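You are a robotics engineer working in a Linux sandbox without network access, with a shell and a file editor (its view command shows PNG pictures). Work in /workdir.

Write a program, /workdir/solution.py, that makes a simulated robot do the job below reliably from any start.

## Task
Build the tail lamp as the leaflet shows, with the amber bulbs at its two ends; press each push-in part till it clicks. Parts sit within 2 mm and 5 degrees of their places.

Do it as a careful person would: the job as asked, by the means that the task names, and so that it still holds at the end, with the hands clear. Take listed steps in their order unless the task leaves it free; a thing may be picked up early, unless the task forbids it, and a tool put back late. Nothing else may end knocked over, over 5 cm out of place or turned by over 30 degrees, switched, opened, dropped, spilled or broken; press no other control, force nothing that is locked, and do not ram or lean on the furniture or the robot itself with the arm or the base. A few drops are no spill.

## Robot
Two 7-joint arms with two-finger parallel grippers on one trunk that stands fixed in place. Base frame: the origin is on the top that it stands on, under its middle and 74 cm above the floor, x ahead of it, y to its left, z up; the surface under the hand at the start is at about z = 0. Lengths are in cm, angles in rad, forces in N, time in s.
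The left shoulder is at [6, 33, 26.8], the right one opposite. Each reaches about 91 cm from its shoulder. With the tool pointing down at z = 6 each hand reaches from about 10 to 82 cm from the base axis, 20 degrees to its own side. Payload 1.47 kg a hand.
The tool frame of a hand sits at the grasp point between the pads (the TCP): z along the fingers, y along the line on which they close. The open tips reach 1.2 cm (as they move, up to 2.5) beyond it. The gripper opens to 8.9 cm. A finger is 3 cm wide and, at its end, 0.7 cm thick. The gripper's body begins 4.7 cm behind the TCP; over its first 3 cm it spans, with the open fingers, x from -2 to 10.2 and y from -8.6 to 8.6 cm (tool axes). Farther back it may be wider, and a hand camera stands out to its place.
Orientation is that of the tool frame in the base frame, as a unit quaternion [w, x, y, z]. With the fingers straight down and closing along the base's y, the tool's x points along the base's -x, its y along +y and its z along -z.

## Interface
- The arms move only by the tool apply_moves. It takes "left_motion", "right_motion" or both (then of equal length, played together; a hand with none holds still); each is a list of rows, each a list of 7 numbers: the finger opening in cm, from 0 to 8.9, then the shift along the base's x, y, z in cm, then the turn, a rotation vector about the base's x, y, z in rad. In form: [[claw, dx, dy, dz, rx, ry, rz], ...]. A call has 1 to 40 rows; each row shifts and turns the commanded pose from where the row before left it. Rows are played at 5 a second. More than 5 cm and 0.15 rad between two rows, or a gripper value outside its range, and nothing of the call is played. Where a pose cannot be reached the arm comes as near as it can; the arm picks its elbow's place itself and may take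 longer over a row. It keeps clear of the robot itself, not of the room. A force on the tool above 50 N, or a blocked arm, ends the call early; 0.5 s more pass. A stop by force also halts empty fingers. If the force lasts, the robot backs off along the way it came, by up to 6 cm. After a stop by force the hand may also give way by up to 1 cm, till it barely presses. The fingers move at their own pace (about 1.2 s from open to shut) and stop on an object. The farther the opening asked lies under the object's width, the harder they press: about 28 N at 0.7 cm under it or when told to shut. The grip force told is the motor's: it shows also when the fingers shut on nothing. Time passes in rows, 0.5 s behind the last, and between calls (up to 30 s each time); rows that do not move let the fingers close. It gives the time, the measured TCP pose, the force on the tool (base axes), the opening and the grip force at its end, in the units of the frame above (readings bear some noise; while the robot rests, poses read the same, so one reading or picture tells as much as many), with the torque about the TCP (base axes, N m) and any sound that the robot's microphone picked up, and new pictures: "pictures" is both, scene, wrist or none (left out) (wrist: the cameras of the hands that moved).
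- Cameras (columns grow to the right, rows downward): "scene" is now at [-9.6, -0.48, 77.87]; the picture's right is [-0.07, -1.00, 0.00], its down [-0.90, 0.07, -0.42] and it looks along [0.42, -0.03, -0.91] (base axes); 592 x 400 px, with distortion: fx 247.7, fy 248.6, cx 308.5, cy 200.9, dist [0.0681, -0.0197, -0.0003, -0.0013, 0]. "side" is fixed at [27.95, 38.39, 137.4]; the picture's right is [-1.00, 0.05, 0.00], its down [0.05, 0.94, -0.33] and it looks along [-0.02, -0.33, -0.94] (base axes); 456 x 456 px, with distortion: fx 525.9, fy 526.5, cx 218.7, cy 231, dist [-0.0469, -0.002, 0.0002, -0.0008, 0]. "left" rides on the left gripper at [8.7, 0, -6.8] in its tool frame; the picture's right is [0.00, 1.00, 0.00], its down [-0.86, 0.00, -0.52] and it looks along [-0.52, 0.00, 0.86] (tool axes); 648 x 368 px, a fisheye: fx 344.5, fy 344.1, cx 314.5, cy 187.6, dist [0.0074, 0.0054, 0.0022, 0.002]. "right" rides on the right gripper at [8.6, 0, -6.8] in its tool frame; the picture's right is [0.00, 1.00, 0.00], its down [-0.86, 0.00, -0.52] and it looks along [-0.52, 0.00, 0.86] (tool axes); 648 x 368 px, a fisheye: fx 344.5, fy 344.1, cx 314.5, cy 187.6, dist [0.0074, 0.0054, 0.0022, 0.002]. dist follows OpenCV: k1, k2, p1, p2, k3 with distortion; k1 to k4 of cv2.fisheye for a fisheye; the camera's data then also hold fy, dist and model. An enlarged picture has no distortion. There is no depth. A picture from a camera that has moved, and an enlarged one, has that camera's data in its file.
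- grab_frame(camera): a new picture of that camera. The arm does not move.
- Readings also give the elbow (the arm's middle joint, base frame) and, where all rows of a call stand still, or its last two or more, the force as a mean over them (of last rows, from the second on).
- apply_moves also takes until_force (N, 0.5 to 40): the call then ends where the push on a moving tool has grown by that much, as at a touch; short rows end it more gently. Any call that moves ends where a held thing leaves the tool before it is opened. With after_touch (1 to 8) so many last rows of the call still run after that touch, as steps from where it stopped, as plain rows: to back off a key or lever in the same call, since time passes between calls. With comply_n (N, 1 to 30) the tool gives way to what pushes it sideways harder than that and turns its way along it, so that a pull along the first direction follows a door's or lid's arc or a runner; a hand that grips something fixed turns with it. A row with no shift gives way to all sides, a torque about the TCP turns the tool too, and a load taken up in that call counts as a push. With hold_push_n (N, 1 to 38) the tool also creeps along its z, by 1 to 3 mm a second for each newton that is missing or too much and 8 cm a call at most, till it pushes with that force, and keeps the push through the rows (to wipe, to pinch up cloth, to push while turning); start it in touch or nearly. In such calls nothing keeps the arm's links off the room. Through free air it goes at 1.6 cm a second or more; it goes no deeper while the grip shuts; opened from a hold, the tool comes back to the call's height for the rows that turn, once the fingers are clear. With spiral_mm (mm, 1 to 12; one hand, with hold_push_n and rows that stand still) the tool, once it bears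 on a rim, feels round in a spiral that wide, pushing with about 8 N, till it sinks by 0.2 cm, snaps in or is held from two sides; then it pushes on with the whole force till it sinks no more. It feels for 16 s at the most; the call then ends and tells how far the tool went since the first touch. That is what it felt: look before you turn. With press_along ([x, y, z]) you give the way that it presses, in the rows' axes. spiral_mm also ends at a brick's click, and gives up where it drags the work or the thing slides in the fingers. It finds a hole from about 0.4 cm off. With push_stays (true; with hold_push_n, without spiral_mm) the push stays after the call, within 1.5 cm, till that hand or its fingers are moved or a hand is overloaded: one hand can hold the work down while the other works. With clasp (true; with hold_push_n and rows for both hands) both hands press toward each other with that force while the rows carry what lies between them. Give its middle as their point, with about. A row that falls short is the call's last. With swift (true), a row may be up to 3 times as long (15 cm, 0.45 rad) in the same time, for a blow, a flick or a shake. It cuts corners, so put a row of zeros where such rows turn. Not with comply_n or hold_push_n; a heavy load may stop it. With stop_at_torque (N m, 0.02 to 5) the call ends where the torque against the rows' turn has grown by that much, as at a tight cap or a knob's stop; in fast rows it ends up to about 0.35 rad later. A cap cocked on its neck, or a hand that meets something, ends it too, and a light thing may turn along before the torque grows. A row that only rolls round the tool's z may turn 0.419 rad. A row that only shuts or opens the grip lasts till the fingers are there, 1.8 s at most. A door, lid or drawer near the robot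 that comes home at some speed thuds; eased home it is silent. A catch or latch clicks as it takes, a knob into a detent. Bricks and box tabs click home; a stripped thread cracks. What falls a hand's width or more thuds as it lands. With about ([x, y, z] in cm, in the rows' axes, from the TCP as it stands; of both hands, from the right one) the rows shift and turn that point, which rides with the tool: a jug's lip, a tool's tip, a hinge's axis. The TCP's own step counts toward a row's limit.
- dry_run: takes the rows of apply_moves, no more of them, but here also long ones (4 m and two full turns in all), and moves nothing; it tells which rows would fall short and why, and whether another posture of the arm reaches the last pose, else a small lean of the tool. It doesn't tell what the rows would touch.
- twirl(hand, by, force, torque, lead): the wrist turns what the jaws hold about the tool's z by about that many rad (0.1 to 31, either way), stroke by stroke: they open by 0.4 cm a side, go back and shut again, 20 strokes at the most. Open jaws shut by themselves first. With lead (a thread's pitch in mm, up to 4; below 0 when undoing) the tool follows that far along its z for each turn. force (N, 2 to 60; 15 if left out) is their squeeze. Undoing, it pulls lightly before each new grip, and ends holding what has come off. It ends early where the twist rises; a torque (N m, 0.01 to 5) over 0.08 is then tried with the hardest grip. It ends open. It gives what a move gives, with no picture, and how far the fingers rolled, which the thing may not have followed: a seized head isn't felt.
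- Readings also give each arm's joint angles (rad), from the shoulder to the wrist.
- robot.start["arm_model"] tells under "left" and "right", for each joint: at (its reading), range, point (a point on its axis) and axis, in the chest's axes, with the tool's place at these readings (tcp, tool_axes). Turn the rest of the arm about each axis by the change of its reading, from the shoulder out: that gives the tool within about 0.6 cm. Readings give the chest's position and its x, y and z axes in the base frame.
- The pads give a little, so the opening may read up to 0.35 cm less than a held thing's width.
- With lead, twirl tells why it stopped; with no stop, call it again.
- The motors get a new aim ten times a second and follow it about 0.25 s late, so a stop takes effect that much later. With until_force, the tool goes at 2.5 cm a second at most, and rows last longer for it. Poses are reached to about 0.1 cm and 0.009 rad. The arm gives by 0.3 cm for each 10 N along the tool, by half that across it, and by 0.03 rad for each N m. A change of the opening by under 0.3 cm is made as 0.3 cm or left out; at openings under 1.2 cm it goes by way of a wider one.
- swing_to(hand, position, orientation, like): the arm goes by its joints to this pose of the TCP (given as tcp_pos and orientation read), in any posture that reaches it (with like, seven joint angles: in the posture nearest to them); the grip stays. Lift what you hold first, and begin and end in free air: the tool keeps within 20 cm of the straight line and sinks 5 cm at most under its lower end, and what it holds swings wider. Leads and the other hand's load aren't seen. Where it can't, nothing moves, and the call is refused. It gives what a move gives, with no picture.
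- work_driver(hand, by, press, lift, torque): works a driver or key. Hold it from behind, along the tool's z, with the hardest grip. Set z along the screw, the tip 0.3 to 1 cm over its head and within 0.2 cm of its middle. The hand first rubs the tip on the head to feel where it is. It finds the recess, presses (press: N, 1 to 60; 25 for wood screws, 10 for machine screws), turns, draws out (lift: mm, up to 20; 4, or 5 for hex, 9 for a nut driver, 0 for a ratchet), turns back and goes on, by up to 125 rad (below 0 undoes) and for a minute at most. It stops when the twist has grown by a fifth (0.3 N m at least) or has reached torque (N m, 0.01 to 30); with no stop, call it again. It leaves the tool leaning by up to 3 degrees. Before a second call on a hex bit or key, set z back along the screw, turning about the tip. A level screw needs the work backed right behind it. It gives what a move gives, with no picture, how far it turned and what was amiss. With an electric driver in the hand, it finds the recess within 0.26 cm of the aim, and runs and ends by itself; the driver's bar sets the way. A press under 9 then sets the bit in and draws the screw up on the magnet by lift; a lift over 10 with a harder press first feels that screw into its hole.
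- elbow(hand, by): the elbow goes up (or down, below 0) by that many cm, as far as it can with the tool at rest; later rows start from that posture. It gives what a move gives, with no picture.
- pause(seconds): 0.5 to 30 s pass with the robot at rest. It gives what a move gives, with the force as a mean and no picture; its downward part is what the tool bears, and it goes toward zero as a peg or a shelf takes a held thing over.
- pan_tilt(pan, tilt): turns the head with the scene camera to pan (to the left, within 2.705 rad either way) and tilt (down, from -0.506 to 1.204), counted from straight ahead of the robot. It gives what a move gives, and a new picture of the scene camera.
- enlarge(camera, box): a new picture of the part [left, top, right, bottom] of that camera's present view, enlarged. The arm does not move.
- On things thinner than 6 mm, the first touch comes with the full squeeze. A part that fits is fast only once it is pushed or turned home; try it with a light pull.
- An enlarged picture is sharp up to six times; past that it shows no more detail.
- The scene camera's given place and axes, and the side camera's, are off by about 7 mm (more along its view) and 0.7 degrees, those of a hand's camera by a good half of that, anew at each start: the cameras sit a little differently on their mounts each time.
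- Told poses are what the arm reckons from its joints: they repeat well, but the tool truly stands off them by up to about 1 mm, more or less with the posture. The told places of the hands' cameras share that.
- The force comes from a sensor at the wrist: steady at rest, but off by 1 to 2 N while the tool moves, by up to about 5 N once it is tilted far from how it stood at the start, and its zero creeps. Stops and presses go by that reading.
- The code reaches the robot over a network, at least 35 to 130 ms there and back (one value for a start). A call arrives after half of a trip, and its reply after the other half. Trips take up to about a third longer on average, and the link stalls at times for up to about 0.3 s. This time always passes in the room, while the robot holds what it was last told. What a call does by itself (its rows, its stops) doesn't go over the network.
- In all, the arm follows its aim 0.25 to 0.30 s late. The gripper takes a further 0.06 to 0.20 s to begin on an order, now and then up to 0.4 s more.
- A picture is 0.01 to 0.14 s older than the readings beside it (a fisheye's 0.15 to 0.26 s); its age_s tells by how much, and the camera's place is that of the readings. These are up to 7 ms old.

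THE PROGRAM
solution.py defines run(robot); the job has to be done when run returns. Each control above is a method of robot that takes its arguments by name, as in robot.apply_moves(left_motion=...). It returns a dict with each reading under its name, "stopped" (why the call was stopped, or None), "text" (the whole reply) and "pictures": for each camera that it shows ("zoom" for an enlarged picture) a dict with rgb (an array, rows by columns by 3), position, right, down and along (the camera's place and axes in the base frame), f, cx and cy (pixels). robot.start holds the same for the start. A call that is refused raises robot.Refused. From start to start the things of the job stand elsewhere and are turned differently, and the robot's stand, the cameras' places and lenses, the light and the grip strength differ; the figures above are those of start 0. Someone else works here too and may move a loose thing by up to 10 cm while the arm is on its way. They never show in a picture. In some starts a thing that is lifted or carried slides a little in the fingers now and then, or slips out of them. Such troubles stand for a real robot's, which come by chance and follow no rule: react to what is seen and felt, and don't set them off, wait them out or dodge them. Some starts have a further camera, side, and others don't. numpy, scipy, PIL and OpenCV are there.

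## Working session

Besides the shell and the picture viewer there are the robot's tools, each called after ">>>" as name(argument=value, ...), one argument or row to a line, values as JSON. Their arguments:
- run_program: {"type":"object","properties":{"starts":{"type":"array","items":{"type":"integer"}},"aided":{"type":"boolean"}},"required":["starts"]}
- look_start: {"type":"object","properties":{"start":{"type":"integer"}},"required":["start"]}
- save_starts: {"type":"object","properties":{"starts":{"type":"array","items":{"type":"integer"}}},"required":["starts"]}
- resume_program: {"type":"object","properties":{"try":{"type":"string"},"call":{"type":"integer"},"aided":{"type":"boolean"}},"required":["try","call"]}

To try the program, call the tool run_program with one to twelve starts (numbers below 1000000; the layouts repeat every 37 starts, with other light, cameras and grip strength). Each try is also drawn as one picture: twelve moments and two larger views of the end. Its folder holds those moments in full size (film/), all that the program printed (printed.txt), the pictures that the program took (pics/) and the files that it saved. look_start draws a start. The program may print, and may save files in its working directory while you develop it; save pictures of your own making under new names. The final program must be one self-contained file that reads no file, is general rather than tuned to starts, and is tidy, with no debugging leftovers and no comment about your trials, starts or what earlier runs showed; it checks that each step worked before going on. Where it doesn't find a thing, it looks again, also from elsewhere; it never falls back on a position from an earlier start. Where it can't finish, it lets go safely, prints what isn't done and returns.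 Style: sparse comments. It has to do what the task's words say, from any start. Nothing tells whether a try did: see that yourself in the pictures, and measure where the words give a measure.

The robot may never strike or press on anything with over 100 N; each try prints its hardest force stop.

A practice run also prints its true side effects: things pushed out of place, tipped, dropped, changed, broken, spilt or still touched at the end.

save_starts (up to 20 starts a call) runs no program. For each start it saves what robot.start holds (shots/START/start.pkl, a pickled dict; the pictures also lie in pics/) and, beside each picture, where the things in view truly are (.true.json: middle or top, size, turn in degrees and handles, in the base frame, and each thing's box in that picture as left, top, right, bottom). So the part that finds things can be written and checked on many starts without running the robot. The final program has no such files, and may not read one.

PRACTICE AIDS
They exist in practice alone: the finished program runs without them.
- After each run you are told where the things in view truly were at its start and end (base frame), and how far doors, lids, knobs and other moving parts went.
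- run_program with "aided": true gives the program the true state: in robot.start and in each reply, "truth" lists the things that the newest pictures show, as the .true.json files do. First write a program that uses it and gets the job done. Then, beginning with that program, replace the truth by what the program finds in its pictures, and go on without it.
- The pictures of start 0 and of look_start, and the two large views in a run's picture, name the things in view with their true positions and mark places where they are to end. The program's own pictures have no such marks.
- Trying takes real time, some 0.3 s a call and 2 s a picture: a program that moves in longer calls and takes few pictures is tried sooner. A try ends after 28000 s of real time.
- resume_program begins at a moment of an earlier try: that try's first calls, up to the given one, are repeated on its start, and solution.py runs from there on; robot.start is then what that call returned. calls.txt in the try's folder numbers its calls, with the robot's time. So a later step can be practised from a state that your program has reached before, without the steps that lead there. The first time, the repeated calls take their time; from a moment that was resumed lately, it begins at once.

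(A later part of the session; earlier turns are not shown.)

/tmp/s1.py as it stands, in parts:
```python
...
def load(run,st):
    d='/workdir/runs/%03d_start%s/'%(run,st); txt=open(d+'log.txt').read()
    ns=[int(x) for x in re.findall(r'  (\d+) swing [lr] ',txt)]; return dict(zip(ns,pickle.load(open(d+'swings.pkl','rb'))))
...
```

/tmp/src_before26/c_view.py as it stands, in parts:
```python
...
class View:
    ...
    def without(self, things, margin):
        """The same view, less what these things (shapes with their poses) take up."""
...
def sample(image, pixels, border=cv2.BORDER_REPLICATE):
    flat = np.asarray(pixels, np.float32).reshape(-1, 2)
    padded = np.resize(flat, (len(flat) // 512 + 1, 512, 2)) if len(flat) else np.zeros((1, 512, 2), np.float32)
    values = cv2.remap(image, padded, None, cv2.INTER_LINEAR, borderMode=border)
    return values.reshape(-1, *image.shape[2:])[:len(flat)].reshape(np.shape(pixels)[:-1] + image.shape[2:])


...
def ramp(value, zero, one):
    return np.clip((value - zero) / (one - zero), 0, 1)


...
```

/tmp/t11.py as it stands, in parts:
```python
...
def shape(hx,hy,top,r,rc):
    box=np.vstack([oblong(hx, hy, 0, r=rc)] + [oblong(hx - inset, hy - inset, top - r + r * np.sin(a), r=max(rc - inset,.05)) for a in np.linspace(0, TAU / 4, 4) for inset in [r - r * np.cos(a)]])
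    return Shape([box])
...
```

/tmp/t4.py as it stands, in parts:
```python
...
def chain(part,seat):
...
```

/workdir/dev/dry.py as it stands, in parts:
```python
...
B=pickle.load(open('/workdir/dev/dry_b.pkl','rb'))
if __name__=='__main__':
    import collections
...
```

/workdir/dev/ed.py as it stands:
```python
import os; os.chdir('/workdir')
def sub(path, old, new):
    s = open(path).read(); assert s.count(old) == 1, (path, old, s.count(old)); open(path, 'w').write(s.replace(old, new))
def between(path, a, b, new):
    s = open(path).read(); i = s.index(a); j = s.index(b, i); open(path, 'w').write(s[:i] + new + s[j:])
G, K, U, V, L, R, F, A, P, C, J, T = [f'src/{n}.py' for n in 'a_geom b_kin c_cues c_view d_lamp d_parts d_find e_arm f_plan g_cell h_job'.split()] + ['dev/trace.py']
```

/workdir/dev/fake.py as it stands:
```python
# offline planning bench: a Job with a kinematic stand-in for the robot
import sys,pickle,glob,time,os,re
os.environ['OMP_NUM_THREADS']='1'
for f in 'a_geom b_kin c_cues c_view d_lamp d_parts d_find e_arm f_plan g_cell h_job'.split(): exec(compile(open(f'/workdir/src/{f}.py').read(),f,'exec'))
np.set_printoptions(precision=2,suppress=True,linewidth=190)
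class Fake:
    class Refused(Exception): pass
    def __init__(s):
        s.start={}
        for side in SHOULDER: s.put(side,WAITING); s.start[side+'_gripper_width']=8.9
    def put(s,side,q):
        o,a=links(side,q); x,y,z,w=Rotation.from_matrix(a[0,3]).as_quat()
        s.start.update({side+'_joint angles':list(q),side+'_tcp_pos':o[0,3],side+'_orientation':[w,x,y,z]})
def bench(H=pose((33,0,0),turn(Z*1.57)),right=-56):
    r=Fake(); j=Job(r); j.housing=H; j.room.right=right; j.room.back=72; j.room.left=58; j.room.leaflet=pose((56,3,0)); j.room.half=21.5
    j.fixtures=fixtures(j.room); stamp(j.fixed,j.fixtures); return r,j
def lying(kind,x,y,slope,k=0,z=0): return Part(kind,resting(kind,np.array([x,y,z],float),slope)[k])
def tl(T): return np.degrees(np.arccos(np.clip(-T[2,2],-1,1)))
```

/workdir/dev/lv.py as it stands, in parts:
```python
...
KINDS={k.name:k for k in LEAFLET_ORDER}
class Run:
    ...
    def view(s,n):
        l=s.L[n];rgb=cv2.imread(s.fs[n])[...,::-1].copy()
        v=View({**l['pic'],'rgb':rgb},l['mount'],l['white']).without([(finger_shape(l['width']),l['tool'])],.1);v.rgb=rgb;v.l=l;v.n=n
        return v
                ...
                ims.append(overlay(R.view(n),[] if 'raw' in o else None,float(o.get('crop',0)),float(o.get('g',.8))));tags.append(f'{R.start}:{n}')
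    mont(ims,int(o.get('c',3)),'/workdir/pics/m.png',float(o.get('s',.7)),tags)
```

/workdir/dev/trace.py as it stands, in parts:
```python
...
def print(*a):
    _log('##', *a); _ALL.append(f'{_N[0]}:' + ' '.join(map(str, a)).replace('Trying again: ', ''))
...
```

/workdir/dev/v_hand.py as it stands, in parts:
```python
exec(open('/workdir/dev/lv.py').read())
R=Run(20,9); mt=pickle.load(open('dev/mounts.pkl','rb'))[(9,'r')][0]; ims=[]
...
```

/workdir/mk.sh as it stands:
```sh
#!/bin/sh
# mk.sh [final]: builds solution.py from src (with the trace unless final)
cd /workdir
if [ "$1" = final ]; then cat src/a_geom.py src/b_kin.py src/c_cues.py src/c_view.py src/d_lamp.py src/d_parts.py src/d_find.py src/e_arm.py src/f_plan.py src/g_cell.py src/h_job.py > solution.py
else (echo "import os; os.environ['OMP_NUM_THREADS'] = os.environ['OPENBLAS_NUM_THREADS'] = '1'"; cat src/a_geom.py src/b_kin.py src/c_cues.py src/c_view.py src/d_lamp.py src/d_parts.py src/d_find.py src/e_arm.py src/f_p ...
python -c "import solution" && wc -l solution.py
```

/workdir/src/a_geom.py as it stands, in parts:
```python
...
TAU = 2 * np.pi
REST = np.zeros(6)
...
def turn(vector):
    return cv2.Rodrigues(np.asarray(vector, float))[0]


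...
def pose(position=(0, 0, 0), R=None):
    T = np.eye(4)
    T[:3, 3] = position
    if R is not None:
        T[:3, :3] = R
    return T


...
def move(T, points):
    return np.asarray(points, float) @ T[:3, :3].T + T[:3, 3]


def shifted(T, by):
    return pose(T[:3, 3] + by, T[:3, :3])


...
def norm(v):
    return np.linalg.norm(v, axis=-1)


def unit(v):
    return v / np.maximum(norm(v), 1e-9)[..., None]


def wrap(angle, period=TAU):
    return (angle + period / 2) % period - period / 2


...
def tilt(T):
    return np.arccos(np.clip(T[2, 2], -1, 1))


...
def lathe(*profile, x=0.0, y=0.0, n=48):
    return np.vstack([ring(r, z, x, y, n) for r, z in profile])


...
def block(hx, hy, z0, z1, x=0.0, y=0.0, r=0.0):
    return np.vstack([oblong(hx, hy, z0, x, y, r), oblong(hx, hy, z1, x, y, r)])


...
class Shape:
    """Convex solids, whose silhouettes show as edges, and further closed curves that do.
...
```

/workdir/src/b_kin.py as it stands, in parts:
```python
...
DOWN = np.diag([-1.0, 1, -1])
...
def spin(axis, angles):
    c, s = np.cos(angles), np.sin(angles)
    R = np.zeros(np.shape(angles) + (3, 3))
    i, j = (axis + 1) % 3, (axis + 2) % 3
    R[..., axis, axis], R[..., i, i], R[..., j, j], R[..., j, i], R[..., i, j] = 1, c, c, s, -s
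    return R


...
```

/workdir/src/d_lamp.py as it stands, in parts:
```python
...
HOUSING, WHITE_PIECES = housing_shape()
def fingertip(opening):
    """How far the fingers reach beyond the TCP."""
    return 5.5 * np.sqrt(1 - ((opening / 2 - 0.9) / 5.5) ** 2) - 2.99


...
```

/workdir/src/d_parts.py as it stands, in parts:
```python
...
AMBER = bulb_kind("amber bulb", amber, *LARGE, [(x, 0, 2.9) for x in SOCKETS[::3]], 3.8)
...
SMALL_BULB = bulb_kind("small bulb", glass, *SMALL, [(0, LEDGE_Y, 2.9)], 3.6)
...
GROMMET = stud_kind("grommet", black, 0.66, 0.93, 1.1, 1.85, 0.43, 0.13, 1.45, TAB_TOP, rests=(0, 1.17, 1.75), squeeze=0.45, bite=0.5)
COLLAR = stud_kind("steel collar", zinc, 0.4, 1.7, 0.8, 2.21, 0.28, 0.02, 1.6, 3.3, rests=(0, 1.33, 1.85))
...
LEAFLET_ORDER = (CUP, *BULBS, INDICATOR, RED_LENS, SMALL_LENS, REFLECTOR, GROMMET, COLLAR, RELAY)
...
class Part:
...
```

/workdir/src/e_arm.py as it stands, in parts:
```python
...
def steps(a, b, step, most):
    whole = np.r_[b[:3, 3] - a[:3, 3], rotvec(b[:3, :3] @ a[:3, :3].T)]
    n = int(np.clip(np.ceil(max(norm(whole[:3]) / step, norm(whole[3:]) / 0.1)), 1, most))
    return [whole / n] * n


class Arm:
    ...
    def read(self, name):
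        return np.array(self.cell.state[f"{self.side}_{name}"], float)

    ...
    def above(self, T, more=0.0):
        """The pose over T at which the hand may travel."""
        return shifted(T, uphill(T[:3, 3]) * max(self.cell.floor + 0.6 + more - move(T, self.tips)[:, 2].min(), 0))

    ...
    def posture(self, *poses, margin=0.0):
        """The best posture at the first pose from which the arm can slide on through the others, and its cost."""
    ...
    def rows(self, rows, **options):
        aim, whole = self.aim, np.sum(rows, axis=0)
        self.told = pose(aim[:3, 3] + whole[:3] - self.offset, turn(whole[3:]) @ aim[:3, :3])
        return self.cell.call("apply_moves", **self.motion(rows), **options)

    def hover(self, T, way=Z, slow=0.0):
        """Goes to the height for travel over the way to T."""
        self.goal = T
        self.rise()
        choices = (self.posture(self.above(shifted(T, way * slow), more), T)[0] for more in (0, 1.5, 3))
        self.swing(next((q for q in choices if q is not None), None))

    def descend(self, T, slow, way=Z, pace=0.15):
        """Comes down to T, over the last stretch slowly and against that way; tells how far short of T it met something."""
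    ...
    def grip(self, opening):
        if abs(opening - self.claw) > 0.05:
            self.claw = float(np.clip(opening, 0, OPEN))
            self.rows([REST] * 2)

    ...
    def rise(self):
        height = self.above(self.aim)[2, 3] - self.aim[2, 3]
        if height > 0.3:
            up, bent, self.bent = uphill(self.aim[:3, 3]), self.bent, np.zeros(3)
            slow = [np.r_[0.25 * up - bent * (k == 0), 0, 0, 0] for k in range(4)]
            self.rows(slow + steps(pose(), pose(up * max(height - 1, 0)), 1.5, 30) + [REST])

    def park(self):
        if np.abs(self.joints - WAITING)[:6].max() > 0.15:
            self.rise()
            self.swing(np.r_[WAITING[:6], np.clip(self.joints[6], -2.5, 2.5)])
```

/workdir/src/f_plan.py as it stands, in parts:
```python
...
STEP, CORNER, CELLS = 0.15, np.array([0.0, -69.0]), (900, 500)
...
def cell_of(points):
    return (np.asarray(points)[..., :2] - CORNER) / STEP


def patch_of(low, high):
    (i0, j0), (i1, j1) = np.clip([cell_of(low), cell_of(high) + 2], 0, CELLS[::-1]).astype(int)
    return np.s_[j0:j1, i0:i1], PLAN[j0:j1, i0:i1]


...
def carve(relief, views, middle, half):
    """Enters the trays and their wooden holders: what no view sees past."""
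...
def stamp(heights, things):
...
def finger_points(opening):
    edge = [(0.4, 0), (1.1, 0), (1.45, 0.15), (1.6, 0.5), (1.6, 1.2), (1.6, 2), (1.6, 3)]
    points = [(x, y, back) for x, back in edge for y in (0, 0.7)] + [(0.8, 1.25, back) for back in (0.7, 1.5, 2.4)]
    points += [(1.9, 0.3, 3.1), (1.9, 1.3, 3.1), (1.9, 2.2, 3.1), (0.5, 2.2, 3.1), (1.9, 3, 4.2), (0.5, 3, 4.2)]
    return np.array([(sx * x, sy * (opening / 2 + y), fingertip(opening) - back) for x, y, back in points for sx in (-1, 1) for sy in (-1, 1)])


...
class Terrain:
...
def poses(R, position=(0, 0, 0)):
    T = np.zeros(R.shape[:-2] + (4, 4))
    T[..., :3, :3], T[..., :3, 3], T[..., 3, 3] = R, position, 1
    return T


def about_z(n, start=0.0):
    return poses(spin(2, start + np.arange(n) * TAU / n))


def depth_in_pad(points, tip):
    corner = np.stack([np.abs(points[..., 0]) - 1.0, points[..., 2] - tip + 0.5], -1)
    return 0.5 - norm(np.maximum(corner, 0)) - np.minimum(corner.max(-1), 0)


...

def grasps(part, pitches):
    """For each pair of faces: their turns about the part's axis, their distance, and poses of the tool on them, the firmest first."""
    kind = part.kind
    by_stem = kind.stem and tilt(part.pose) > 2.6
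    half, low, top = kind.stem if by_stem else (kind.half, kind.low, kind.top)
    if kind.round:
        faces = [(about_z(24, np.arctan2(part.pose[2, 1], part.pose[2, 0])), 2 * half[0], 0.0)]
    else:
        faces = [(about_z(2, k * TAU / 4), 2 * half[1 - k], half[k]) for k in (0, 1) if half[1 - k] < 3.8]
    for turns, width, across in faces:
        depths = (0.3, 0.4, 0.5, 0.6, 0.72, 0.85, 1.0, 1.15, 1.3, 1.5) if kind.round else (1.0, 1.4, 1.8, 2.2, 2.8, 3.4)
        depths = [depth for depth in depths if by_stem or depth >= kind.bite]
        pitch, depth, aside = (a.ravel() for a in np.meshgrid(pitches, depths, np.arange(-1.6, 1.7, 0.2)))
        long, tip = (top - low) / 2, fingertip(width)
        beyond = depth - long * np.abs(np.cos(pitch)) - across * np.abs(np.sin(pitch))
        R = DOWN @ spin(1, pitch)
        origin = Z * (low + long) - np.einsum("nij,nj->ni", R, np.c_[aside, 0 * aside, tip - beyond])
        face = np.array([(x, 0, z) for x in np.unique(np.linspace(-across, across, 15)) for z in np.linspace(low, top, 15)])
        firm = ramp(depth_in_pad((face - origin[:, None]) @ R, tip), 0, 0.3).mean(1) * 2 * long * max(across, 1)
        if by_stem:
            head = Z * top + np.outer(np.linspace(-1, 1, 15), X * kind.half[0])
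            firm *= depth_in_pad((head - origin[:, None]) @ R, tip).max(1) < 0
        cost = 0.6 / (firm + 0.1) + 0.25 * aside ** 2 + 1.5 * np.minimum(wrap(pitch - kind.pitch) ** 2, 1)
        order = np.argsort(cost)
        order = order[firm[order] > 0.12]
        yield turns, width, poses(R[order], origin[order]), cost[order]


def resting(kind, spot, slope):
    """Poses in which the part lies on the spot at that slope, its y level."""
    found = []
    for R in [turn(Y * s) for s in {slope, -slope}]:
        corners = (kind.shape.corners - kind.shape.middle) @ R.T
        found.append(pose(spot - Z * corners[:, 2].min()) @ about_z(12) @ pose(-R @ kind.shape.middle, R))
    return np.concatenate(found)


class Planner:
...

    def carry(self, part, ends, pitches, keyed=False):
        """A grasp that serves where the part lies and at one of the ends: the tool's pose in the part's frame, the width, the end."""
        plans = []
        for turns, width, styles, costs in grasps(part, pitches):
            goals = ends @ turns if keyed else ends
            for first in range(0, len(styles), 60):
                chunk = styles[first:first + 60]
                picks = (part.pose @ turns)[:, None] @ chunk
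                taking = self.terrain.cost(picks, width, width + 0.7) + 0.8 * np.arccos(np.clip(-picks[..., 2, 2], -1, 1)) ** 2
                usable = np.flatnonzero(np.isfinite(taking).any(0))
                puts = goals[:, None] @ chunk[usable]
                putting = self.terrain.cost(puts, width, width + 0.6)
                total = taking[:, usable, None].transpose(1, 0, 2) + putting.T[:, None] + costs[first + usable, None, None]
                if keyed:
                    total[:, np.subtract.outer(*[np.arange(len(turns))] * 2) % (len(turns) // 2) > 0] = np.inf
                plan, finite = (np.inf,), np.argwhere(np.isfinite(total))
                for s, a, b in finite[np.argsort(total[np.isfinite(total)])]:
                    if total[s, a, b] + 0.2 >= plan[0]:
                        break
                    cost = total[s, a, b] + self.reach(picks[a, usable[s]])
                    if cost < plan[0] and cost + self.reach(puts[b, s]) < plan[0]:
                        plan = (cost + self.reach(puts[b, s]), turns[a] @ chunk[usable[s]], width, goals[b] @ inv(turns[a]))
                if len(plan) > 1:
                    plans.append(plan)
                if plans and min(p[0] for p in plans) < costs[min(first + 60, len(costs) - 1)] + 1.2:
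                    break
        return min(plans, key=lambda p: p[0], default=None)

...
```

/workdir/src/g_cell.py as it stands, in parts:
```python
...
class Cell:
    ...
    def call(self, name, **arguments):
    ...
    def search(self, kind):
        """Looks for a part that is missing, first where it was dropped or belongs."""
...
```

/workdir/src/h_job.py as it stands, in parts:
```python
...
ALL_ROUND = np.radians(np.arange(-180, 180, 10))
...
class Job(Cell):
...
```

```bash
cd /workdir && cat > /tmp/rel.py <<'E'
exec(open('/workdir/dev/lv.py').read())
R=Run(27,130)
relief=np.zeros(CELLS,np.float32)
def things(v): return [(KINDS[n].shape,T) for n,T in v.l['fits'] if n!='housing']
tags=[l['tag'] for l in R.L]
print([(i,t) for i,t in enumerate(tags) if 'survey' in t])
vs=[R.view(n) for n in (14,15,16,17)]
carve(relief,[v.without(things(v)+[(HOUSING,v.l['housing'])],.1) for v in vs],np.array([33.,31,1]),25)
vs=[R.view(n) for n in (74,75,76,77)]
r2=relief.copy()
carve(r2,[v.without(things(v)+[(HOUSING,v.l['housing'])],.1) for v in vs],np.array([30.85,31.27,1]),19)
r3=r2.copy()
vs=[R.view(n) for n in (90,91,92)]
carve(r3,[v.without(things(v)+[(COLLAR.shape,pose((30.8,31.3,.9)))],.08) for v in vs],np.array([30.94,33.65,1.9]),6)
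pickle.dump((relief,r2,r3),open('/tmp/rel130.pkl','wb'))
ims=[]
for r in (relief,r2,r3):
    p=patch_of(np.array([20,18]),np.array([45,45]))[0]
    ims.append(cv2.resize(cv2.applyColorMap((r[p]*80).astype(np.uint8),cv2.COLORMAP_JET),None,fx=3,fy=3,interpolation=0))
cv2.imwrite('/workdir/pics/m.png',np.hstack(ims))
E
python /tmp/rel.py
```

```text
[(10, 'look_round/survey'), (11, 'look_round/survey'), (12, 'look_round/survey'), (13, 'look_round/survey'), (14, 'look_round/survey'), (15, 'look_round/survey'), (16, 'look_round/survey'), (17, 'look_round/survey'), (74, 'look_round/survey'), (75, 'look_round/survey'), (76, 'look_round/survey'), (77, 'look_round/survey'), (157, 'look_round/survey'), (158, 'look_round/survey'), (159, 'look_round/survey'), (160, 'look_round/survey'), (161, 'look_round/survey'), (162, 'look_round/survey'), (163, 'look_round/survey'), (164, 'look_round/survey'), (165, 'look_round/survey'), (166, 'look_round/survey'), (167, 'look_round/survey'), (168, 'look_round/survey')]
```

View /workdir/pics/m.png

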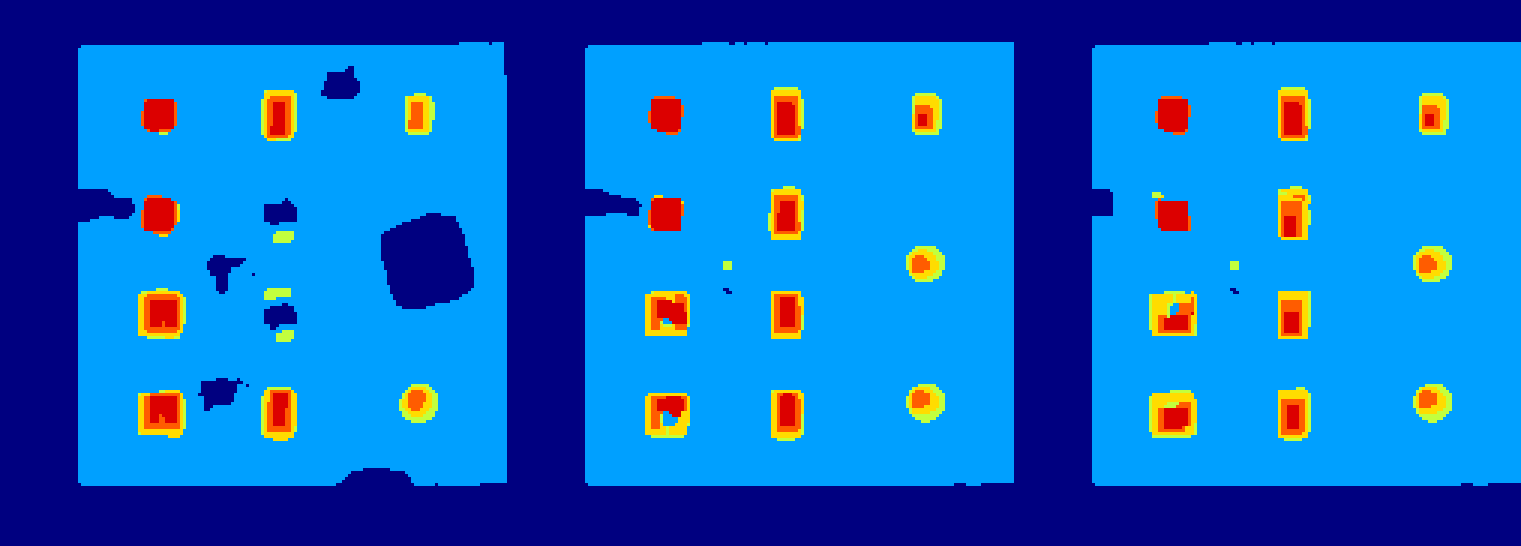

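```bash
cd /workdir && cp -r src /tmp/src_before28 && python - <<'E'
exec(open('dev/ed.py').read())
between(P,"def grasps(part, pitches):","def resting(",'''def grasps(part, pitches, endwise):
    """For each pair of faces: their turns about the part's axis, their distance, and poses of the tool on them, the firmest first."""
    kind = part.kind
    by_stem = kind.stem and tilt(part.pose) > 2.6
    half, low, top = kind.stem if by_stem else (kind.half, kind.low, kind.top)
    if kind.round:
        turns = about_z(24, np.arctan2(part.pose[2, 1], part.pose[2, 0]))
        faces = [(turns, 2 * half[0], pose(Z * (low + top) / 2), 0.0, (top - low) / 2)]
    else:
        faces = [(about_z(2, k * TAU / 4), 2 * half[1 - k], pose(Z * (low + top) / 2), half[k], (top - low) / 2) for k in (0, 1) if half[1 - k] < 3.8]
    if endwise:
        faces = [(about_z(1), kind.height, pose(Z * kind.height / 2, turn(X * s * TAU / 4)), 0.25, 0.25) for s in (-1, 1)]
    for turns, width, middle, across, long in faces:
        depths = (0.3, 0.4, 0.5, 0.6, 0.72, 0.85, 1.0, 1.15, 1.3, 1.5) if kind.round else (1.0, 1.4, 1.8, 2.2, 2.8, 3.4)
        depths = [depth for depth in depths if by_stem or depth >= kind.bite]
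        pitch, depth, aside = (a.ravel() for a in np.meshgrid(pitches, depths, np.arange(-1.6, 1.7, 0.2)))
        tip, R = fingertip(width), DOWN @ spin(1, pitch)
        beyond = depth - long * np.abs(np.cos(pitch)) - across * np.abs(np.sin(pitch))
        origin = -np.einsum("nij,nj->ni", R, np.c_[aside, 0 * aside, tip - beyond])
        face = np.array([(x, 0, z) for x in np.unique(np.linspace(-across, across, 15)) for z in np.linspace(-long, long, 15)])
        firm = ramp(depth_in_pad((face - origin[:, None]) @ R, tip), 0, 0.3).mean(1) * 2 * long * max(across, 1)
        if by_stem:
            head = Z * long + np.outer(np.linspace(-1, 1, 15), X * kind.half[0])
            firm *= depth_in_pad((head - origin[:, None]) @ R, tip).max(1) < 0
        cost = 0.6 / (firm + 0.1) + 0.25 * aside ** 2 + 1.5 * np.minimum(wrap(pitch - kind.pitch) ** 2, 1) * (not endwise)
        order = np.argsort(cost)
        order = order[firm[order] > 0.12 + 0.18 * endwise]
        yield turns, width, middle @ poses(R[order], origin[order]), cost[order]


''')
sub(P,"def carry(self, part, ends, pitches, keyed=False):","def carry(self, part, ends, pitches, keyed=False, endwise=False):")
sub(P,"in grasps(part, pitches):","in grasps(part, pitches, endwise):")
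E
cat > /tmp/tray.py <<'E'
exec(open('/workdir/dev/chain.py').read())
relief,r2,r3=pickle.load(open('/tmp/rel130.pkl','rb'))
r3[patch_of(np.array([30,30]),np.array([32,34]))[0]]=.9
r3[patch_of(np.array([24.3,26]),np.array([26,30]))[0]]=.9
POSTS=[(33.85,y,.72,1.2,2.05) for y in (23.7,28.7,33.7,38.7)]+[(27.85,y,.72,.72,2.8) for y in (23.7,28.7)]+[(27.9,y,1.0,1.0,2.0) for y in (33.65,38.65)]+[(40.85,23.7,.6,.95,1.85)]
true=np.minimum(r3,.9); stamp(true,[(Shape([block(a,b,0,h,x,y)]),pose()) for x,y,a,b,h in POSTS]+[(Shape([lathe((.9,0),(.9,1.3),x=40.8,y=y)]),pose()) for y in (31.2,38.2)])
def pts(kind):
    c=np.vstack([s.corners for s in kind.shape.solids]); rng=np.random.default_rng(0)
    out=[c]
    for s in kind.shape.solids:
        i=rng.integers(0,len(s.corners),(2,300)); out.append((s.corners[i[0]]+s.corners[i[1]])/2)
    return np.vstack(out)
def free(part,P):
    p=move(part.pose,P); return (p[:,2]-sample(true,cell_of(p))).min()>-0.03
def cases(kind,slope,n,seed=0):
    rng=np.random.default_rng(seed); P=pts(kind); out=[]
    while len(out)<n:
        part=lying(kind,0,0,slope,0,.9); part.pose=pose((rng.uniform(25,38),rng.uniform(21.5,41),0),turn(Z*rng.uniform(0,TAU)))@part.pose
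        if not free(part,P): continue
        if rng.random()<.6:
            way=unit(np.cross(part.pose[:3,2],Z))*rng.choice((-1,1))
            for _ in range(40):
                q=Part(kind,shifted(part.pose,.1*way))
                if not free(q,P): break
                part=q
            if part.middle[0]<24.5 or part.middle[1]>41.5 or part.middle[1]<21: continue
        out.append(part)
    return out
def takeable(part,terr,endwise,gap=.7):
    for turns,width,styles,costs in grasps(part,ALL_ROUND,endwise):
        for f in range(0,len(styles),300):
            if np.isfinite(terr.cost((part.pose@turns)[:,None]@styles[f:f+300],width,width+gap)).any(): return True
    return False
if __name__=='__main__' and 'tray.py' in sys.argv[0]:
  for kind,slope in ((AMBER,TAU/4),(SMALL_BULB,TAU/4),(COLLAR,1.33),(GROMMET,1.17)):
    cs=cases(kind,slope,30); t=time.time()
    for name,h in (('carved',r3),('true',true)):
        terr=Terrain(h); a=np.array([[takeable(p,terr,e,g) for g in (.7,.3) for e in (False,True)] for p in cs])
        print(kind.name,name,'across %.2f +endwise %.2f | tight %.2f +endwise %.2f'%(a[:,0].mean(),a[:,:2].any(1).mean(),a[:,[0,2]].any(1).mean(),a.any(1).mean()),'%.0fs'%(time.time()-t),flush=True)
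E
python /tmp/tray.py
```

```text
amber bulb carved across 0.83 +endwise 0.97 | tight 0.87 +endwise 0.97 17s
amber bulb true across 0.93 +endwise 1.00 | tight 0.97 +endwise 1.00 32s
small bulb carved across 0.50 +endwise 0.70 | tight 0.57 +endwise 0.73 21s
small bulb true across 0.63 +endwise 0.87 | tight 0.77 +endwise 0.93 40s
steel collar carved across 0.57 +endwise 0.57 | tight 0.60 +endwise 0.60 24s
steel collar true across 0.60 +endwise 0.60 | tight 0.67 +endwise 0.67 48s
grommet carved across 0.87 +endwise 0.87 | tight 0.87 +endwise 0.87 19s
grommet true across 0.90 +endwise 0.90 | tight 0.90 +endwise 0.90 37s
```

```bash
cd /workdir && python - <<'E'
exec(open('dev/lv.py').read())
R=Run(27,130)
for n in (81,84): print(R.L[n]['n'],R.L[n]['fits'][0][0],R.L[n]['fits'][0][1].round(2).tolist())
print(R.L[84]['tool'][:3,3], R.L[84]['pic']['position'])
E
sed -n 325,335p runs/027_start130/calls.txt | cut -c1-200; grep -n "^  33[0-6] " runs/027_start130/log.txt | cut -c1-120; cat dev/mk.sh; cat src/a_geom.py | sed -n 1,60p
```

```text
320 clear bulb [[0.45, -0.8, 0.39, 30.2], [-0.18, 0.34, 0.92, 31.88], [-0.87, -0.49, 0.01, 1.9], [0.0, 0.0, 0.0, 1.0]]
329 steel collar [[0.27, -0.06, -0.96, 26.5], [-0.18, 0.98, -0.11, 28.35], [0.94, 0.21, 0.26, 1.28], [0.0, 0.0, 0.0, 1.0]]
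[27.579 25.494 12.509] [25.3  17.49 19.7 ]
325 567.0 s enlarge
326 570.1 s swing_to
327 571.2 s pause
328 571.2 s enlarge
329 574.4 s swing_to
330 575.5 s pause
331 575.5 s enlarge
332 585.6 s swing_to
333 586.6 s pause
334 586.7 s enlarge
335 590.4 s swing_to
441:  330 swing l   -> [30.82 27.49 11.65] t17 F[-1.6 -1.1  0.8] w8.84 g0   
442:  333 swing l   -> [27.55 29.19 12.31] t17 F[-1.4 -1.3  0.7] w8.84 g0   
447:  336 swing l   -> [26.03 33.03 54.27] t0 F[-0.9 -0.1  0.7] w8.84 g0   
#!/bin/bash
cat /workdir/dev/explib.py "$1" > /workdir/solution.py
"""Builds the tail lamp: finds every part by fitting its shape to the pictures, then fits them in the leaflet's order."""
import copy
import re
from itertools import chain, product

import cv2
import numpy as np
from scipy.spatial import ConvexHull
from scipy.spatial.transform import Rotation

X, Y, Z = np.eye(3)
TAU = 2 * np.pi
REST = np.zeros(6)


# ---------------------------------------------------------------- geometry (cm, rad; poses are 4 x 4)

def turn(vector):
    return cv2.Rodrigues(np.asarray(vector, float))[0]


def rotvec(R):
    return Rotation.from_matrix(R).as_rotvec()


def pose(position=(0, 0, 0), R=None):
    T = np.eye(4)
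    T[:3, 3] = position
    if R is not None:
        T[:3, :3] = R
    return T


def inv(T):
    return pose(-T[:3, :3].T @ T[:3, 3], T[:3, :3].T)


def move(T, points):
    return np.asarray(points, float) @ T[:3, :3].T + T[:3, 3]


def shifted(T, by):
    return pose(T[:3, 3] + by, T[:3, :3])


def nudged(T, step):
    return T @ pose(step[:3], turn(step[3:]))


def difference(A, B):
    D = inv(A) @ B
    return np.r_[D[:3, 3], rotvec(D[:3, :3])]


def norm(v):
    return np.linalg.norm(v, axis=-1)


def unit(v):
    return v / np.maximum(norm(v), 1e-9)[..., None]
```

```bash
cd /workdir && cat > dev/e12.py <<'E'
def run(robot):
    global _LOG
    _LOG = open('log.txt', 'w')
    j = Job(robot); j.housing = pose((33.9, .7, 0), turn(Z * 2.83)); j.room.right, j.room.back, j.room.left = -56, 72, 58; j.room.leaflet = pose((56, 3, 0))
    a = j.arms['left']
    def truth(name, near):
        j.call('pause', seconds=1.0)
        r = robot.grab_frame(camera='scene'); t = r['truth'] + robot.grab_frame(camera='left')['truth']
        c = [x for x in t if name in x['name']]
        x = min(c, key=lambda x: norm(np.array(x['middle']) - near)); builtins.print(name, x['middle'], x.get('turn', x)); return np.array(x['middle'])
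    def drag(top, step, force, lean=0):
        way = unit(step); R = turn(np.cross(way, Z) * lean) @ np.c_[way, np.cross(Z, way), Z] @ DOWN
        tips = finger_points(0) @ R.T; low = np.r_[tips[tips[:, 2] < tips[:, 2].min() + 0.1, :2].mean(0), tips[:, 2].min()]
        T = pose(top - low, R)
        if a.posture(a.above(T), T)[0] is None: T = T @ pose(R=turn(Z * np.pi))
        a.grip(0); a.hover(T); a.descend(shifted(T, -0.3 * Z), 1.2, pace=.07); builtins.print(' touch', (a.tool - T)[:3, 3], a.read('force'))
        r = a.rows(steps(pose(), pose(step), 0.25, 30) + [REST], hold_push_n=force, press_along=[0, 0, -1], comply_n=6)
        builtins.print(' dragged', step, (a.tool - T)[:3, 3], a.read('force'), r['stopped']); a.rise()
    a.grip(0)
    p = truth('clear bulb', (31, 33.6, 2))
    ax = np.array([.39, .92, 0])
    drag(p * (1, 1, 0) + 2.86 * Z + .2 * ax, 2.5 * ax, 2.5); p = truth('clear bulb', p)
    drag(p * (1, 1, 0) + 2.86 * Z + .2 * ax, -1.5 * ax, 4); p = truth('clear bulb', p)
    p = truth('collar', (25.4, 28.3, 1.5))
    drag(np.array([24.75, 28.15, 2.5]), np.array([0, 2.5, 0]), 2.5); p = truth('collar', p)
    a.park()
E
./mk.sh dev dev/e12.py
```

```text
2152 solution.py
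```

>>> resume_program(
  try="027_start130",
  call=334,
  aided=true,
)

```text
start 130: the program crashed; ended at 591 s after 4 calls; force stops 0; side effects: none; picture: runs/028_start130/film.png
truly, at the start (base frame, cm): tail lamp housing middle [33.9, 0.7, 1.9], turned 162.0 degrees; reflector cup middle [47.0, 21.8, 1.8], turned 156.0 degrees; reflector cup middle [52.7, 39.2, 1.5], turned 73.0 degrees; reflector cup middle [38.4, 43.1, 1.5], turned 103.0 degrees; reflector cup middle [40.8, 31.2, 1.8], turned -90.0 degrees; steel collar middle [30.8, 31.3, 2.0], turned -2.0 degrees; steel collar middle [25.4, 28.3, 1.5], turned 82.0 degrees; amber bulb middle [33.8, 28.7, 3.0], turned -90.0 degrees; clear bulb middle [30.7, 37.4, 2.8], turned 135.0 degrees; clear bulb middle [33.8, 33.7, 3.0], turned -90.0 degrees; amber bulb middle [36.8, 22.5, 2.8], turned -34.0 degrees; small plate bulb middle [46.3, 27.0, 2.1], turned -8.0 degrees; red lens middle [48.4, -27.1, 3.2], turned -97.0 degrees; indicator lens middle [38.3, -22.2, 3.2], turned 153.0 degrees; indicator lens middle [39.0, -32.1, 3.2], turned -97.0 degrees; small plate lens middle [46.8, -41.0, 2.5], turned -106.0 degrees
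truly, at the end (base frame, cm): tail lamp housing middle [33.9, 0.7, 1.9], turned 162.0 degrees; reflector cup middle [42.8, -2.1, 3.7], turned 132.0 degrees; reflector cup middle [25.1, 3.5, 3.7], turned 57.0 degrees; reflector cup middle [36.6, -0.1, 3.7], turned 114.0 degrees; reflector cup middle [31.3, 1.5, 3.7], turned 113.0 degrees; steel collar middle [30.8, 31.3, 2.0], turned -2.0 degrees; steel collar middle [25.4, 28.3, 1.5], turned 82.0 degrees; amber bulb middle [42.8, -2.1, 4.8], turned 163.0 degrees; clear bulb middle [30.9, 33.6, 1.9], turned -22.0 degrees; clear bulb middle [36.5, -0.1, 4.8], turned -19.0 degrees; amber bulb middle [25.0, 3.5, 4.8], turned -18.0 degrees; small plate bulb middle [46.3, 27.0, 2.1], turned -8.0 degrees; red lens middle [48.4, -27.1, 3.2], turned -97.0 degrees; indicator lens middle [38.3, -22.2, 3.2], turned 153.0 degrees; indicator lens middle [39.0, -32.1, 3.2], turned -97.0 degrees; small plate lens middle [46.8, -41.0, 2.5], turned -106.0 degrees
Traceback (most recent call last):
  File "solution.py", line 2146, in run
    p = truth('clear bulb', (31, 33.6, 2))
  File "solution.py", line 2136, in truth
    x = min(c, key=lambda x: norm(np.array(x['middle']) - near)); builtins.print(name, x['middle'], x.get('turn', x)); return np.array(x['middle'])
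  File "solution.py", line 2136, in <lambda>
    x = min(c, key=lambda x: norm(np.array(x['middle']) - near)); builtins.print(name, x['middle'], x.get('turn', x)); return np.array(x['middle'])
                                           ~^^^^^^^^^^
KeyError: 'middle'
```

```bash
cd /workdir && f=$(ls shots/*/pics/*scene*.true.json | head -1); head -c 700 $f
```

```text
{"time_s": 0.0, "things": [{"name": "tail lamp housing", "centre": [25.2, -4.4, 1.9], "size": [32.0, 15.6, 3.8], "yaw": 155.0, "tilt": 0, "foot_top_z": [0.0, 3.8], "box": [267, 160, 342, 255]}, {"name": "reflector cup", "centre": [38.7, 29.3, 1.8], "size": [4.8, 4.8, 1.8], "yaw": -94.0, "tilt": 0, "foot_top_z": [0.9, 2.7], "box": [201, 166, 216, 179]}, {"name": "reflector cup", "centre": [42.8, 26.2, 1.8], "size": [4.8, 4.8, 1.8], "yaw": -90.0, "tilt": 0, "foot_top_z": [0.9, 2.7], "box": [211, 156, 226, 169]}, {"name": "reflector cup", "centre": [35.8, 33.2, 1.8], "size": [4.8, 4.8, 1.8], "yaw": -90.0, "tilt": 0, "foot_top_z": [0.9, 2.7], "box": [188, 174, 204, 187]}, {"name": "reflector cup
```

```bash
cd /workdir && sed -i "s/x\['middle'\]/x['centre']/g; s/x.get('turn', x)/x['yaw'], x['tilt']/" dev/e12.py && ./mk.sh dev dev/e12.py
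```

```text
2152 solution.py
```

>>> resume_program(
  try="027_start130",
  call=334,
  aided=true,
)

```text
start 130: the program crashed; ended at 627 s after 23 calls; force stops 0; side effects: none; picture: runs/029_start130/film.png
truly, at the start (base frame, cm): tail lamp housing middle [33.9, 0.7, 1.9], turned 162.0 degrees; reflector cup middle [47.0, 21.8, 1.8], turned 156.0 degrees; reflector cup middle [52.7, 39.2, 1.5], turned 73.0 degrees; reflector cup middle [38.4, 43.1, 1.5], turned 103.0 degrees; reflector cup middle [40.8, 31.2, 1.8], turned -90.0 degrees; steel collar middle [30.8, 31.3, 2.0], turned -2.0 degrees; steel collar middle [25.4, 28.3, 1.5], turned 82.0 degrees; amber bulb middle [33.8, 28.7, 3.0], turned -90.0 degrees; clear bulb middle [30.7, 37.4, 2.8], turned 135.0 degrees; clear bulb middle [33.8, 33.7, 3.0], turned -90.0 degrees; amber bulb middle [36.8, 22.5, 2.8], turned -34.0 degrees; small plate bulb middle [46.3, 27.0, 2.1], turned -8.0 degrees; red lens middle [48.4, -27.1, 3.2], turned -97.0 degrees; indicator lens middle [38.3, -22.2, 3.2], turned 153.0 degrees; indicator lens middle [39.0, -32.1, 3.2], turned -97.0 degrees; small plate lens middle [46.8, -41.0, 2.5], turned -106.0 degrees
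truly, at the end (base frame, cm): tail lamp housing middle [33.9, 0.7, 1.9], turned 162.0 degrees; reflector cup middle [42.8, -2.1, 3.7], turned 132.0 degrees; reflector cup middle [25.1, 3.5, 3.7], turned 57.0 degrees; reflector cup middle [36.6, -0.1, 3.7], turned 114.0 degrees; reflector cup middle [31.3, 1.5, 3.7], turned 113.0 degrees; steel collar middle [30.8, 31.3, 2.0], turned -2.0 degrees; steel collar middle [25.4, 28.3, 1.5], turned 83.0 degrees; amber bulb middle [42.8, -2.1, 4.8], turned 163.0 degrees; clear bulb middle [31.1, 33.7, 1.9], turned -22.0 degrees; clear bulb middle [36.5, -0.1, 4.8], turned -19.0 degrees; amber bulb middle [25.0, 3.5, 4.8], turned -18.0 degrees; small plate bulb middle [46.3, 27.0, 2.1], turned -8.0 degrees; red lens middle [48.4, -27.1, 3.2], turned -97.0 degrees; indicator lens middle [38.3, -22.2, 3.2], turned 153.0 degrees; indicator lens middle [39.0, -32.1, 3.2], turned -97.0 degrees; small plate lens middle [46.8, -41.0, 2.5], turned -106.0 degrees
clear bulb [30.9, 33.6, 1.9] -22.0 90
 touch [ 0.05  0.02 -0.06] [-0.9 -0.3  0.8]
 dragged [0.98 2.3  0.  ] [ 0.96  2.32 -0.06] [-0.6 -0.2  0.9] None
clear bulb [31.5, 34.9, 1.9] -22.0 90
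 touch [ 0.   -0.01 -0.04] [-0.8 -0.1  1.3]
 dragged [-0.58 -1.38 -0.  ] [-0.5  -1.38 -0.07] [-0.4  1.3  5.4] None
clear bulb [31.1, 33.7, 1.9] -22.0 90
collar [25.4, 28.3, 1.5] 83.0 76
Traceback (most recent call last):
  File "solution.py", line 2151, in run
    drag(np.array([24.75, 28.15, 2.5]), np.array([0, 2.5, 0]), 2.5); p = truth('collar', p)
    ~~~~^^^^^^^^^^^^^^^^^^^^^^^^^^^^^^^^^^^^^^^^^^^^^^^^^^^^^^^^^^^
  File "solution.py", line 2142, in drag
    a.grip(0); a.hover(T); a.descend(shifted(T, -0.3 * Z), 1.2, pace=.07); builtins.print(' touch', (a.tool - T)[:3, 3], a.read('force'))
               ~~~~~~~^^^
  File "solution.py", line 1157, in hover
    self.swing(next((q for q in choices if q is not None), None))
    ~~~~~~~~~~^^^^^^^^^^^^^^^^^^^^^^^^^^^^^^^^^^^^^^^^^^^^^^^^^^^
  File "solution.py", line 1119, in swing
    raise Trouble("a pose is out of reach")
<run_path>.Trouble: a pose is out of reach
```

```bash
cd /workdir && python - <<'E'
import glob,re,collections
import numpy as np
D=collections.defaultdict(list)
for f in sorted(glob.glob('runs/02[467]_start*/log.txt')):
    L=open(f).read().split('\n')
    for i,l in enumerate(L):
        m=re.match(r'> pick \w+ <(.*lens) \[(.*?)\] t(\d+) .*\} ([\d.]+)$',l)
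        if m:
            z=float(m[2].split()[2])
            for k in L[i+1:i+14]:
                g=re.search(r' w([\d.]+) g(\d+)',k)
                if g and 'apply' in k and int(g[2])>5 and float(g[1])>1:
                    D[m[1]].append((int(m[3]),round(z,1),round(float(g[1])-float(m[4]),2)));break
for k,v in D.items():
    print(k,len(v),'tilt0-1:',sum(a[0]<2 for a in v),'max dw',max(a[2] for a in v if a[0]<2)); print('  ',sorted(a for a in v if a[0]>=2))
E
```

```text
indicator lens 72 tilt0-1: 60 max dw 0.03
   [(2, 3.2, 0.0), (9, 2.8, -0.01), (9, 2.9, 0.0), (9, 2.9, 0.01), (10, 2.9, -0.01), (10, 3.0, 0.0), (11, 2.9, 0.0), (11, 3.0, 0.01), (12, 2.9, 0.01), (12, 3.0, 0.0), (12, 3.0, 0.0), (13, 2.9, 0.01)]
red lens 38 tilt0-1: 14 max dw 0.04
   [(2, 3.0, 0.08), (2, 3.0, 0.09), (2, 3.1, 0.04), (2, 3.1, 0.08), (2, 3.1, 0.09), (3, 2.1, 0.12), (3, 3.0, 0.11), (3, 3.1, 0.11), (3, 3.1, 0.12), (3, 3.1, 0.12), (3, 3.1, 0.16), (4, 3.0, 0.18), (6, 2.7, 0.05), (6, 2.8, 0.04), (7, 2.8, 0.07), (7, 2.9, 0.02), (7, 2.9, 0.12), (7, 3.0, 0.12), (8, 2.9, 0.13), (9, 3.0, 0.0), (9, 3.0, 0.01), (10, 2.9, 0.01), (13, 2.8, 0.08), (14, 2.8, 0.04)]
small lens 45 tilt0-1: 27 max dw 0.02
   [(2, 1.6, 0.04), (18, 2.2, -0.02), (18, 2.2, -0.01), (18, 2.2, 0.0), (89, 1.3, 0.0), (90, 1.3, 0.0), (90, 1.3, 0.0), (90, 1.3, 0.0), (90, 1.3, 0.0), (90, 1.3, 0.0), (90, 1.3, 0.0), (90, 1.3, 0.02), (90, 1.4, 0.0), (90, 1.4, 0.02), (91, 1.3, 0.0), (91, 1.3, 0.0), (91, 1.3, 0.0), (93, 1.4, 0.0)]
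```

```bash
cd /workdir && python - <<'E'
import glob,re,collections
import numpy as np
exec(open('dev/fake.py').read())
KINDS={k.name:k for k in LEAFLET_ORDER}
D=collections.defaultdict(list)
for f in sorted(glob.glob('runs/02[467]_start*/log.txt')):
    L=open(f).read().split('\n')
    for i,l in enumerate(L):
        m=re.match(r'> press \w+ (.*?) \{',l)
        if m:
            k=KINDS[m[1]]; T=k.seats[0][2,3]+k.height-.15+fingertip(0); z=None; snap=False
            for x in L[i+1:i+30]:
                if x.startswith('< press'): break
                if 'hold_push' in x: z=float(re.search(r'-> \[(.*?)\]',x)[1].split()[2])
                if 'HEARD' in x: snap='snap' in x.split('HEARD')[1]
            if z: D[m[1],snap].append(round(z-T,2))
for k,v in sorted(D.items()): print(k,len(v),np.percentile(v,(0,10,50,90,100)) if len(v)>8 else v)
E
```

```text
('amber bulb', True) 3 [np.float64(-0.03), np.float64(-0.07), np.float64(-0.14)]
('grommet', True) 68 [-0.1  -0.    0.04  0.11  0.2 ]
('indicator lens', True) 6 [np.float64(-0.11), np.float64(0.04), np.float64(0.06), np.float64(0.03), np.float64(0.02), np.float64(0.02)]
('red lens', False) 1 [np.float64(0.22)]
('relay', False) 1 [np.float64(0.21)]
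('relay', True) 31 [-0.22 -0.1  -0.04  0.03  0.06]
('round reflector', True) 71 [-0.23 -0.03  0.04  0.08  0.17]
('small lens', False) 1 [np.float64(0.15)]
('small lens', True) 6 [np.float64(0.05), np.float64(0.05), np.float64(-0.22), np.float64(0.05), np.float64(0.0), np.float64(0.02)]
('steel collar', False) 67 [-0.14 -0.06  0.    0.07  0.17]
('steel collar', True) 1 [np.float64(0.03)]
```

```bash
cd /workdir && python dev/lv.py 27 123:85,86,87 128:83 c=3 s=0.8 crop=8 2>&1 | tail -1; python dev/lv.py 27 123:85,86,87 c=3 s=0.8 crop=8; sed -n 75,160p src/c_view.py
```

```text
def balance(views):
    """The tint and level that bring the table to its standard green."""
    r, g, b = np.vstack([view.tone[::4, ::4].reshape(-1, 3) for view in views]).T
    green = (r - g < -0.12) & (b - g < -0.05) & (g > 3.8)
    return np.array([np.median((r - g)[green]) + 0.23, 0, np.median((b - g)[green]) + 0.15]) + np.percentile(g[green], 90) - 5


class Match:
    """The picture's edges nearest to those that a shape at T would show; with a cue, where that cue drops outward."""

    def __init__(self, view, shape, T, reach, cue=None):
        self.view = view
        scale = view.scale(move(T, shape.middle))
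        points, ways = shape.edges(move(inv(T), view.eye), max(shape.radius / 60, 4 / scale), bool(cue))
        pixels = view.project(move(T, points))
        ways = unit(view.project(move(T, points + 0.01 * ways)) - pixels)
        seen = view.sees(pixels)
        self.points, pixels, ways = points[seen], pixels[seen], ways[seen]
        self.normals = np.c_[-ways[:, 1], ways[:, 0]]
        self.reach = max(reach * scale, 1.5)
        across = np.arange(-np.ceil(self.reach) - 1.5, np.ceil(self.reach) + 1.6, 0.5)
        lines = pixels[:, None] + across[:, None] * self.normals[:, None]
        profile = sum(sample(view.map(cue) if cue else view.tone, lines + k * ways[:, None]) for k in (-1.5, 0, 1.5)) / 3
        step = profile[:, 4:] - profile[:, :-4]
        steep = np.maximum(step, 0) if cue else np.sqrt(step.mean(2) ** 2 + 4 * step.var(2))
        across = across[3:-3]
        peaks = (steep[:, 1:-1] >= steep[:, 2:]) & (steep[:, 1:-1] > steep[:, :-2])
        liking = peaks * np.sqrt(np.minimum(steep[:, 1:-1], 0.5)) * np.exp(-0.5 * (across / (0.6 * self.reach)) ** 2)
        row, k = np.arange(len(pixels)), liking.argmax(1)
        a, b, c = steep[row, k], steep[row, k + 1], steep[row, k + 2]
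        self.offsets = across[k] + np.clip(0.25 * (a - c) / np.minimum(a - 2 * b + c, -1e-6), -0.5, 0.5)
        self.targets = pixels + self.offsets[:, None] * self.normals
        self.weights = ramp(b, 0.012, 0.07) * (liking.max(1) > 0)

    def errors(self, T, camera=None):
        return ((self.view.project(move(T, self.points), camera) - self.targets) * self.normals).sum(1)


def solve(errors, matches, spread, start=None, gain=0.3):
    """Robust least squares for a step whose parts are expected within spread of zero."""
    x = np.zeros(len(spread)) if start is None else start
    weights = np.concatenate([m.weights for m in matches])
    reach = np.concatenate([np.full(len(m.weights), m.reach) for m in matches])
    base = errors(x)
    J = np.stack([(errors(x + 1e-4 * e) - base) / 1e-4 for e in np.eye(len(x))], 1)
    step, prior = np.zeros(len(x)), 1 / np.square(spread)
    for k in range(7):
        width = np.maximum(reach / (1.2 + 0.6 * k), 0.6)
        w = gain * weights / (1 + ((base + J @ step) / width) ** 2) ** 2
        step = -np.linalg.solve(J.T @ (J * w[:, None]) + np.diag(prior), J.T @ (w * base) + prior * x)
    return x + step


def fit(views, looks, T, spread, reaches, about=None, swell=1e-5, doubt=0.0):
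    """Moves shapes, each with its cue, onto the pictures' edges.

    The spread is in the axes of the pose about. swell is the share by which the shapes' size may be off,
    doubt the distance by which whole stretches of their edges may."""
    middle = pose(looks[0][0].middle)
    about = T @ middle if about is None else about
    held = inv(about) @ T

    def errors(x):
        swollen = nudged(about, x[:6]) @ held @ middle @ np.diag([1 + x[6]] * 3 + [1]) @ inv(middle)
        return np.concatenate([m.errors(swollen) for m in matches])

    x = np.zeros(7)
    for reach in reaches:
        matches = [Match(view, shape, nudged(about, x[:6]) @ held, reach, cue) for view in views for shape, cue in looks]
        shown = sum(m.weights.sum() for m in matches)
        x = solve(errors, matches, np.r_[spread, swell], x, 1 / (3.3 + shown / 12 * (doubt * views[0].scale(T[:3, 3])) ** 2))
    return nudged(about, x[:6]) @ held


def agreement(views, looks, T, within=0.05):
    """The share of the shapes' edges that the pictures show."""
    matches = [Match(view, shape, T, 2 * within, cue) for view in views for shape, cue in looks]
    shown = np.concatenate([m.weights * np.exp(-(2 * m.offsets / m.reach) ** 2) for m in matches])
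    return shown.sum() / max(len(shown), 20)
```

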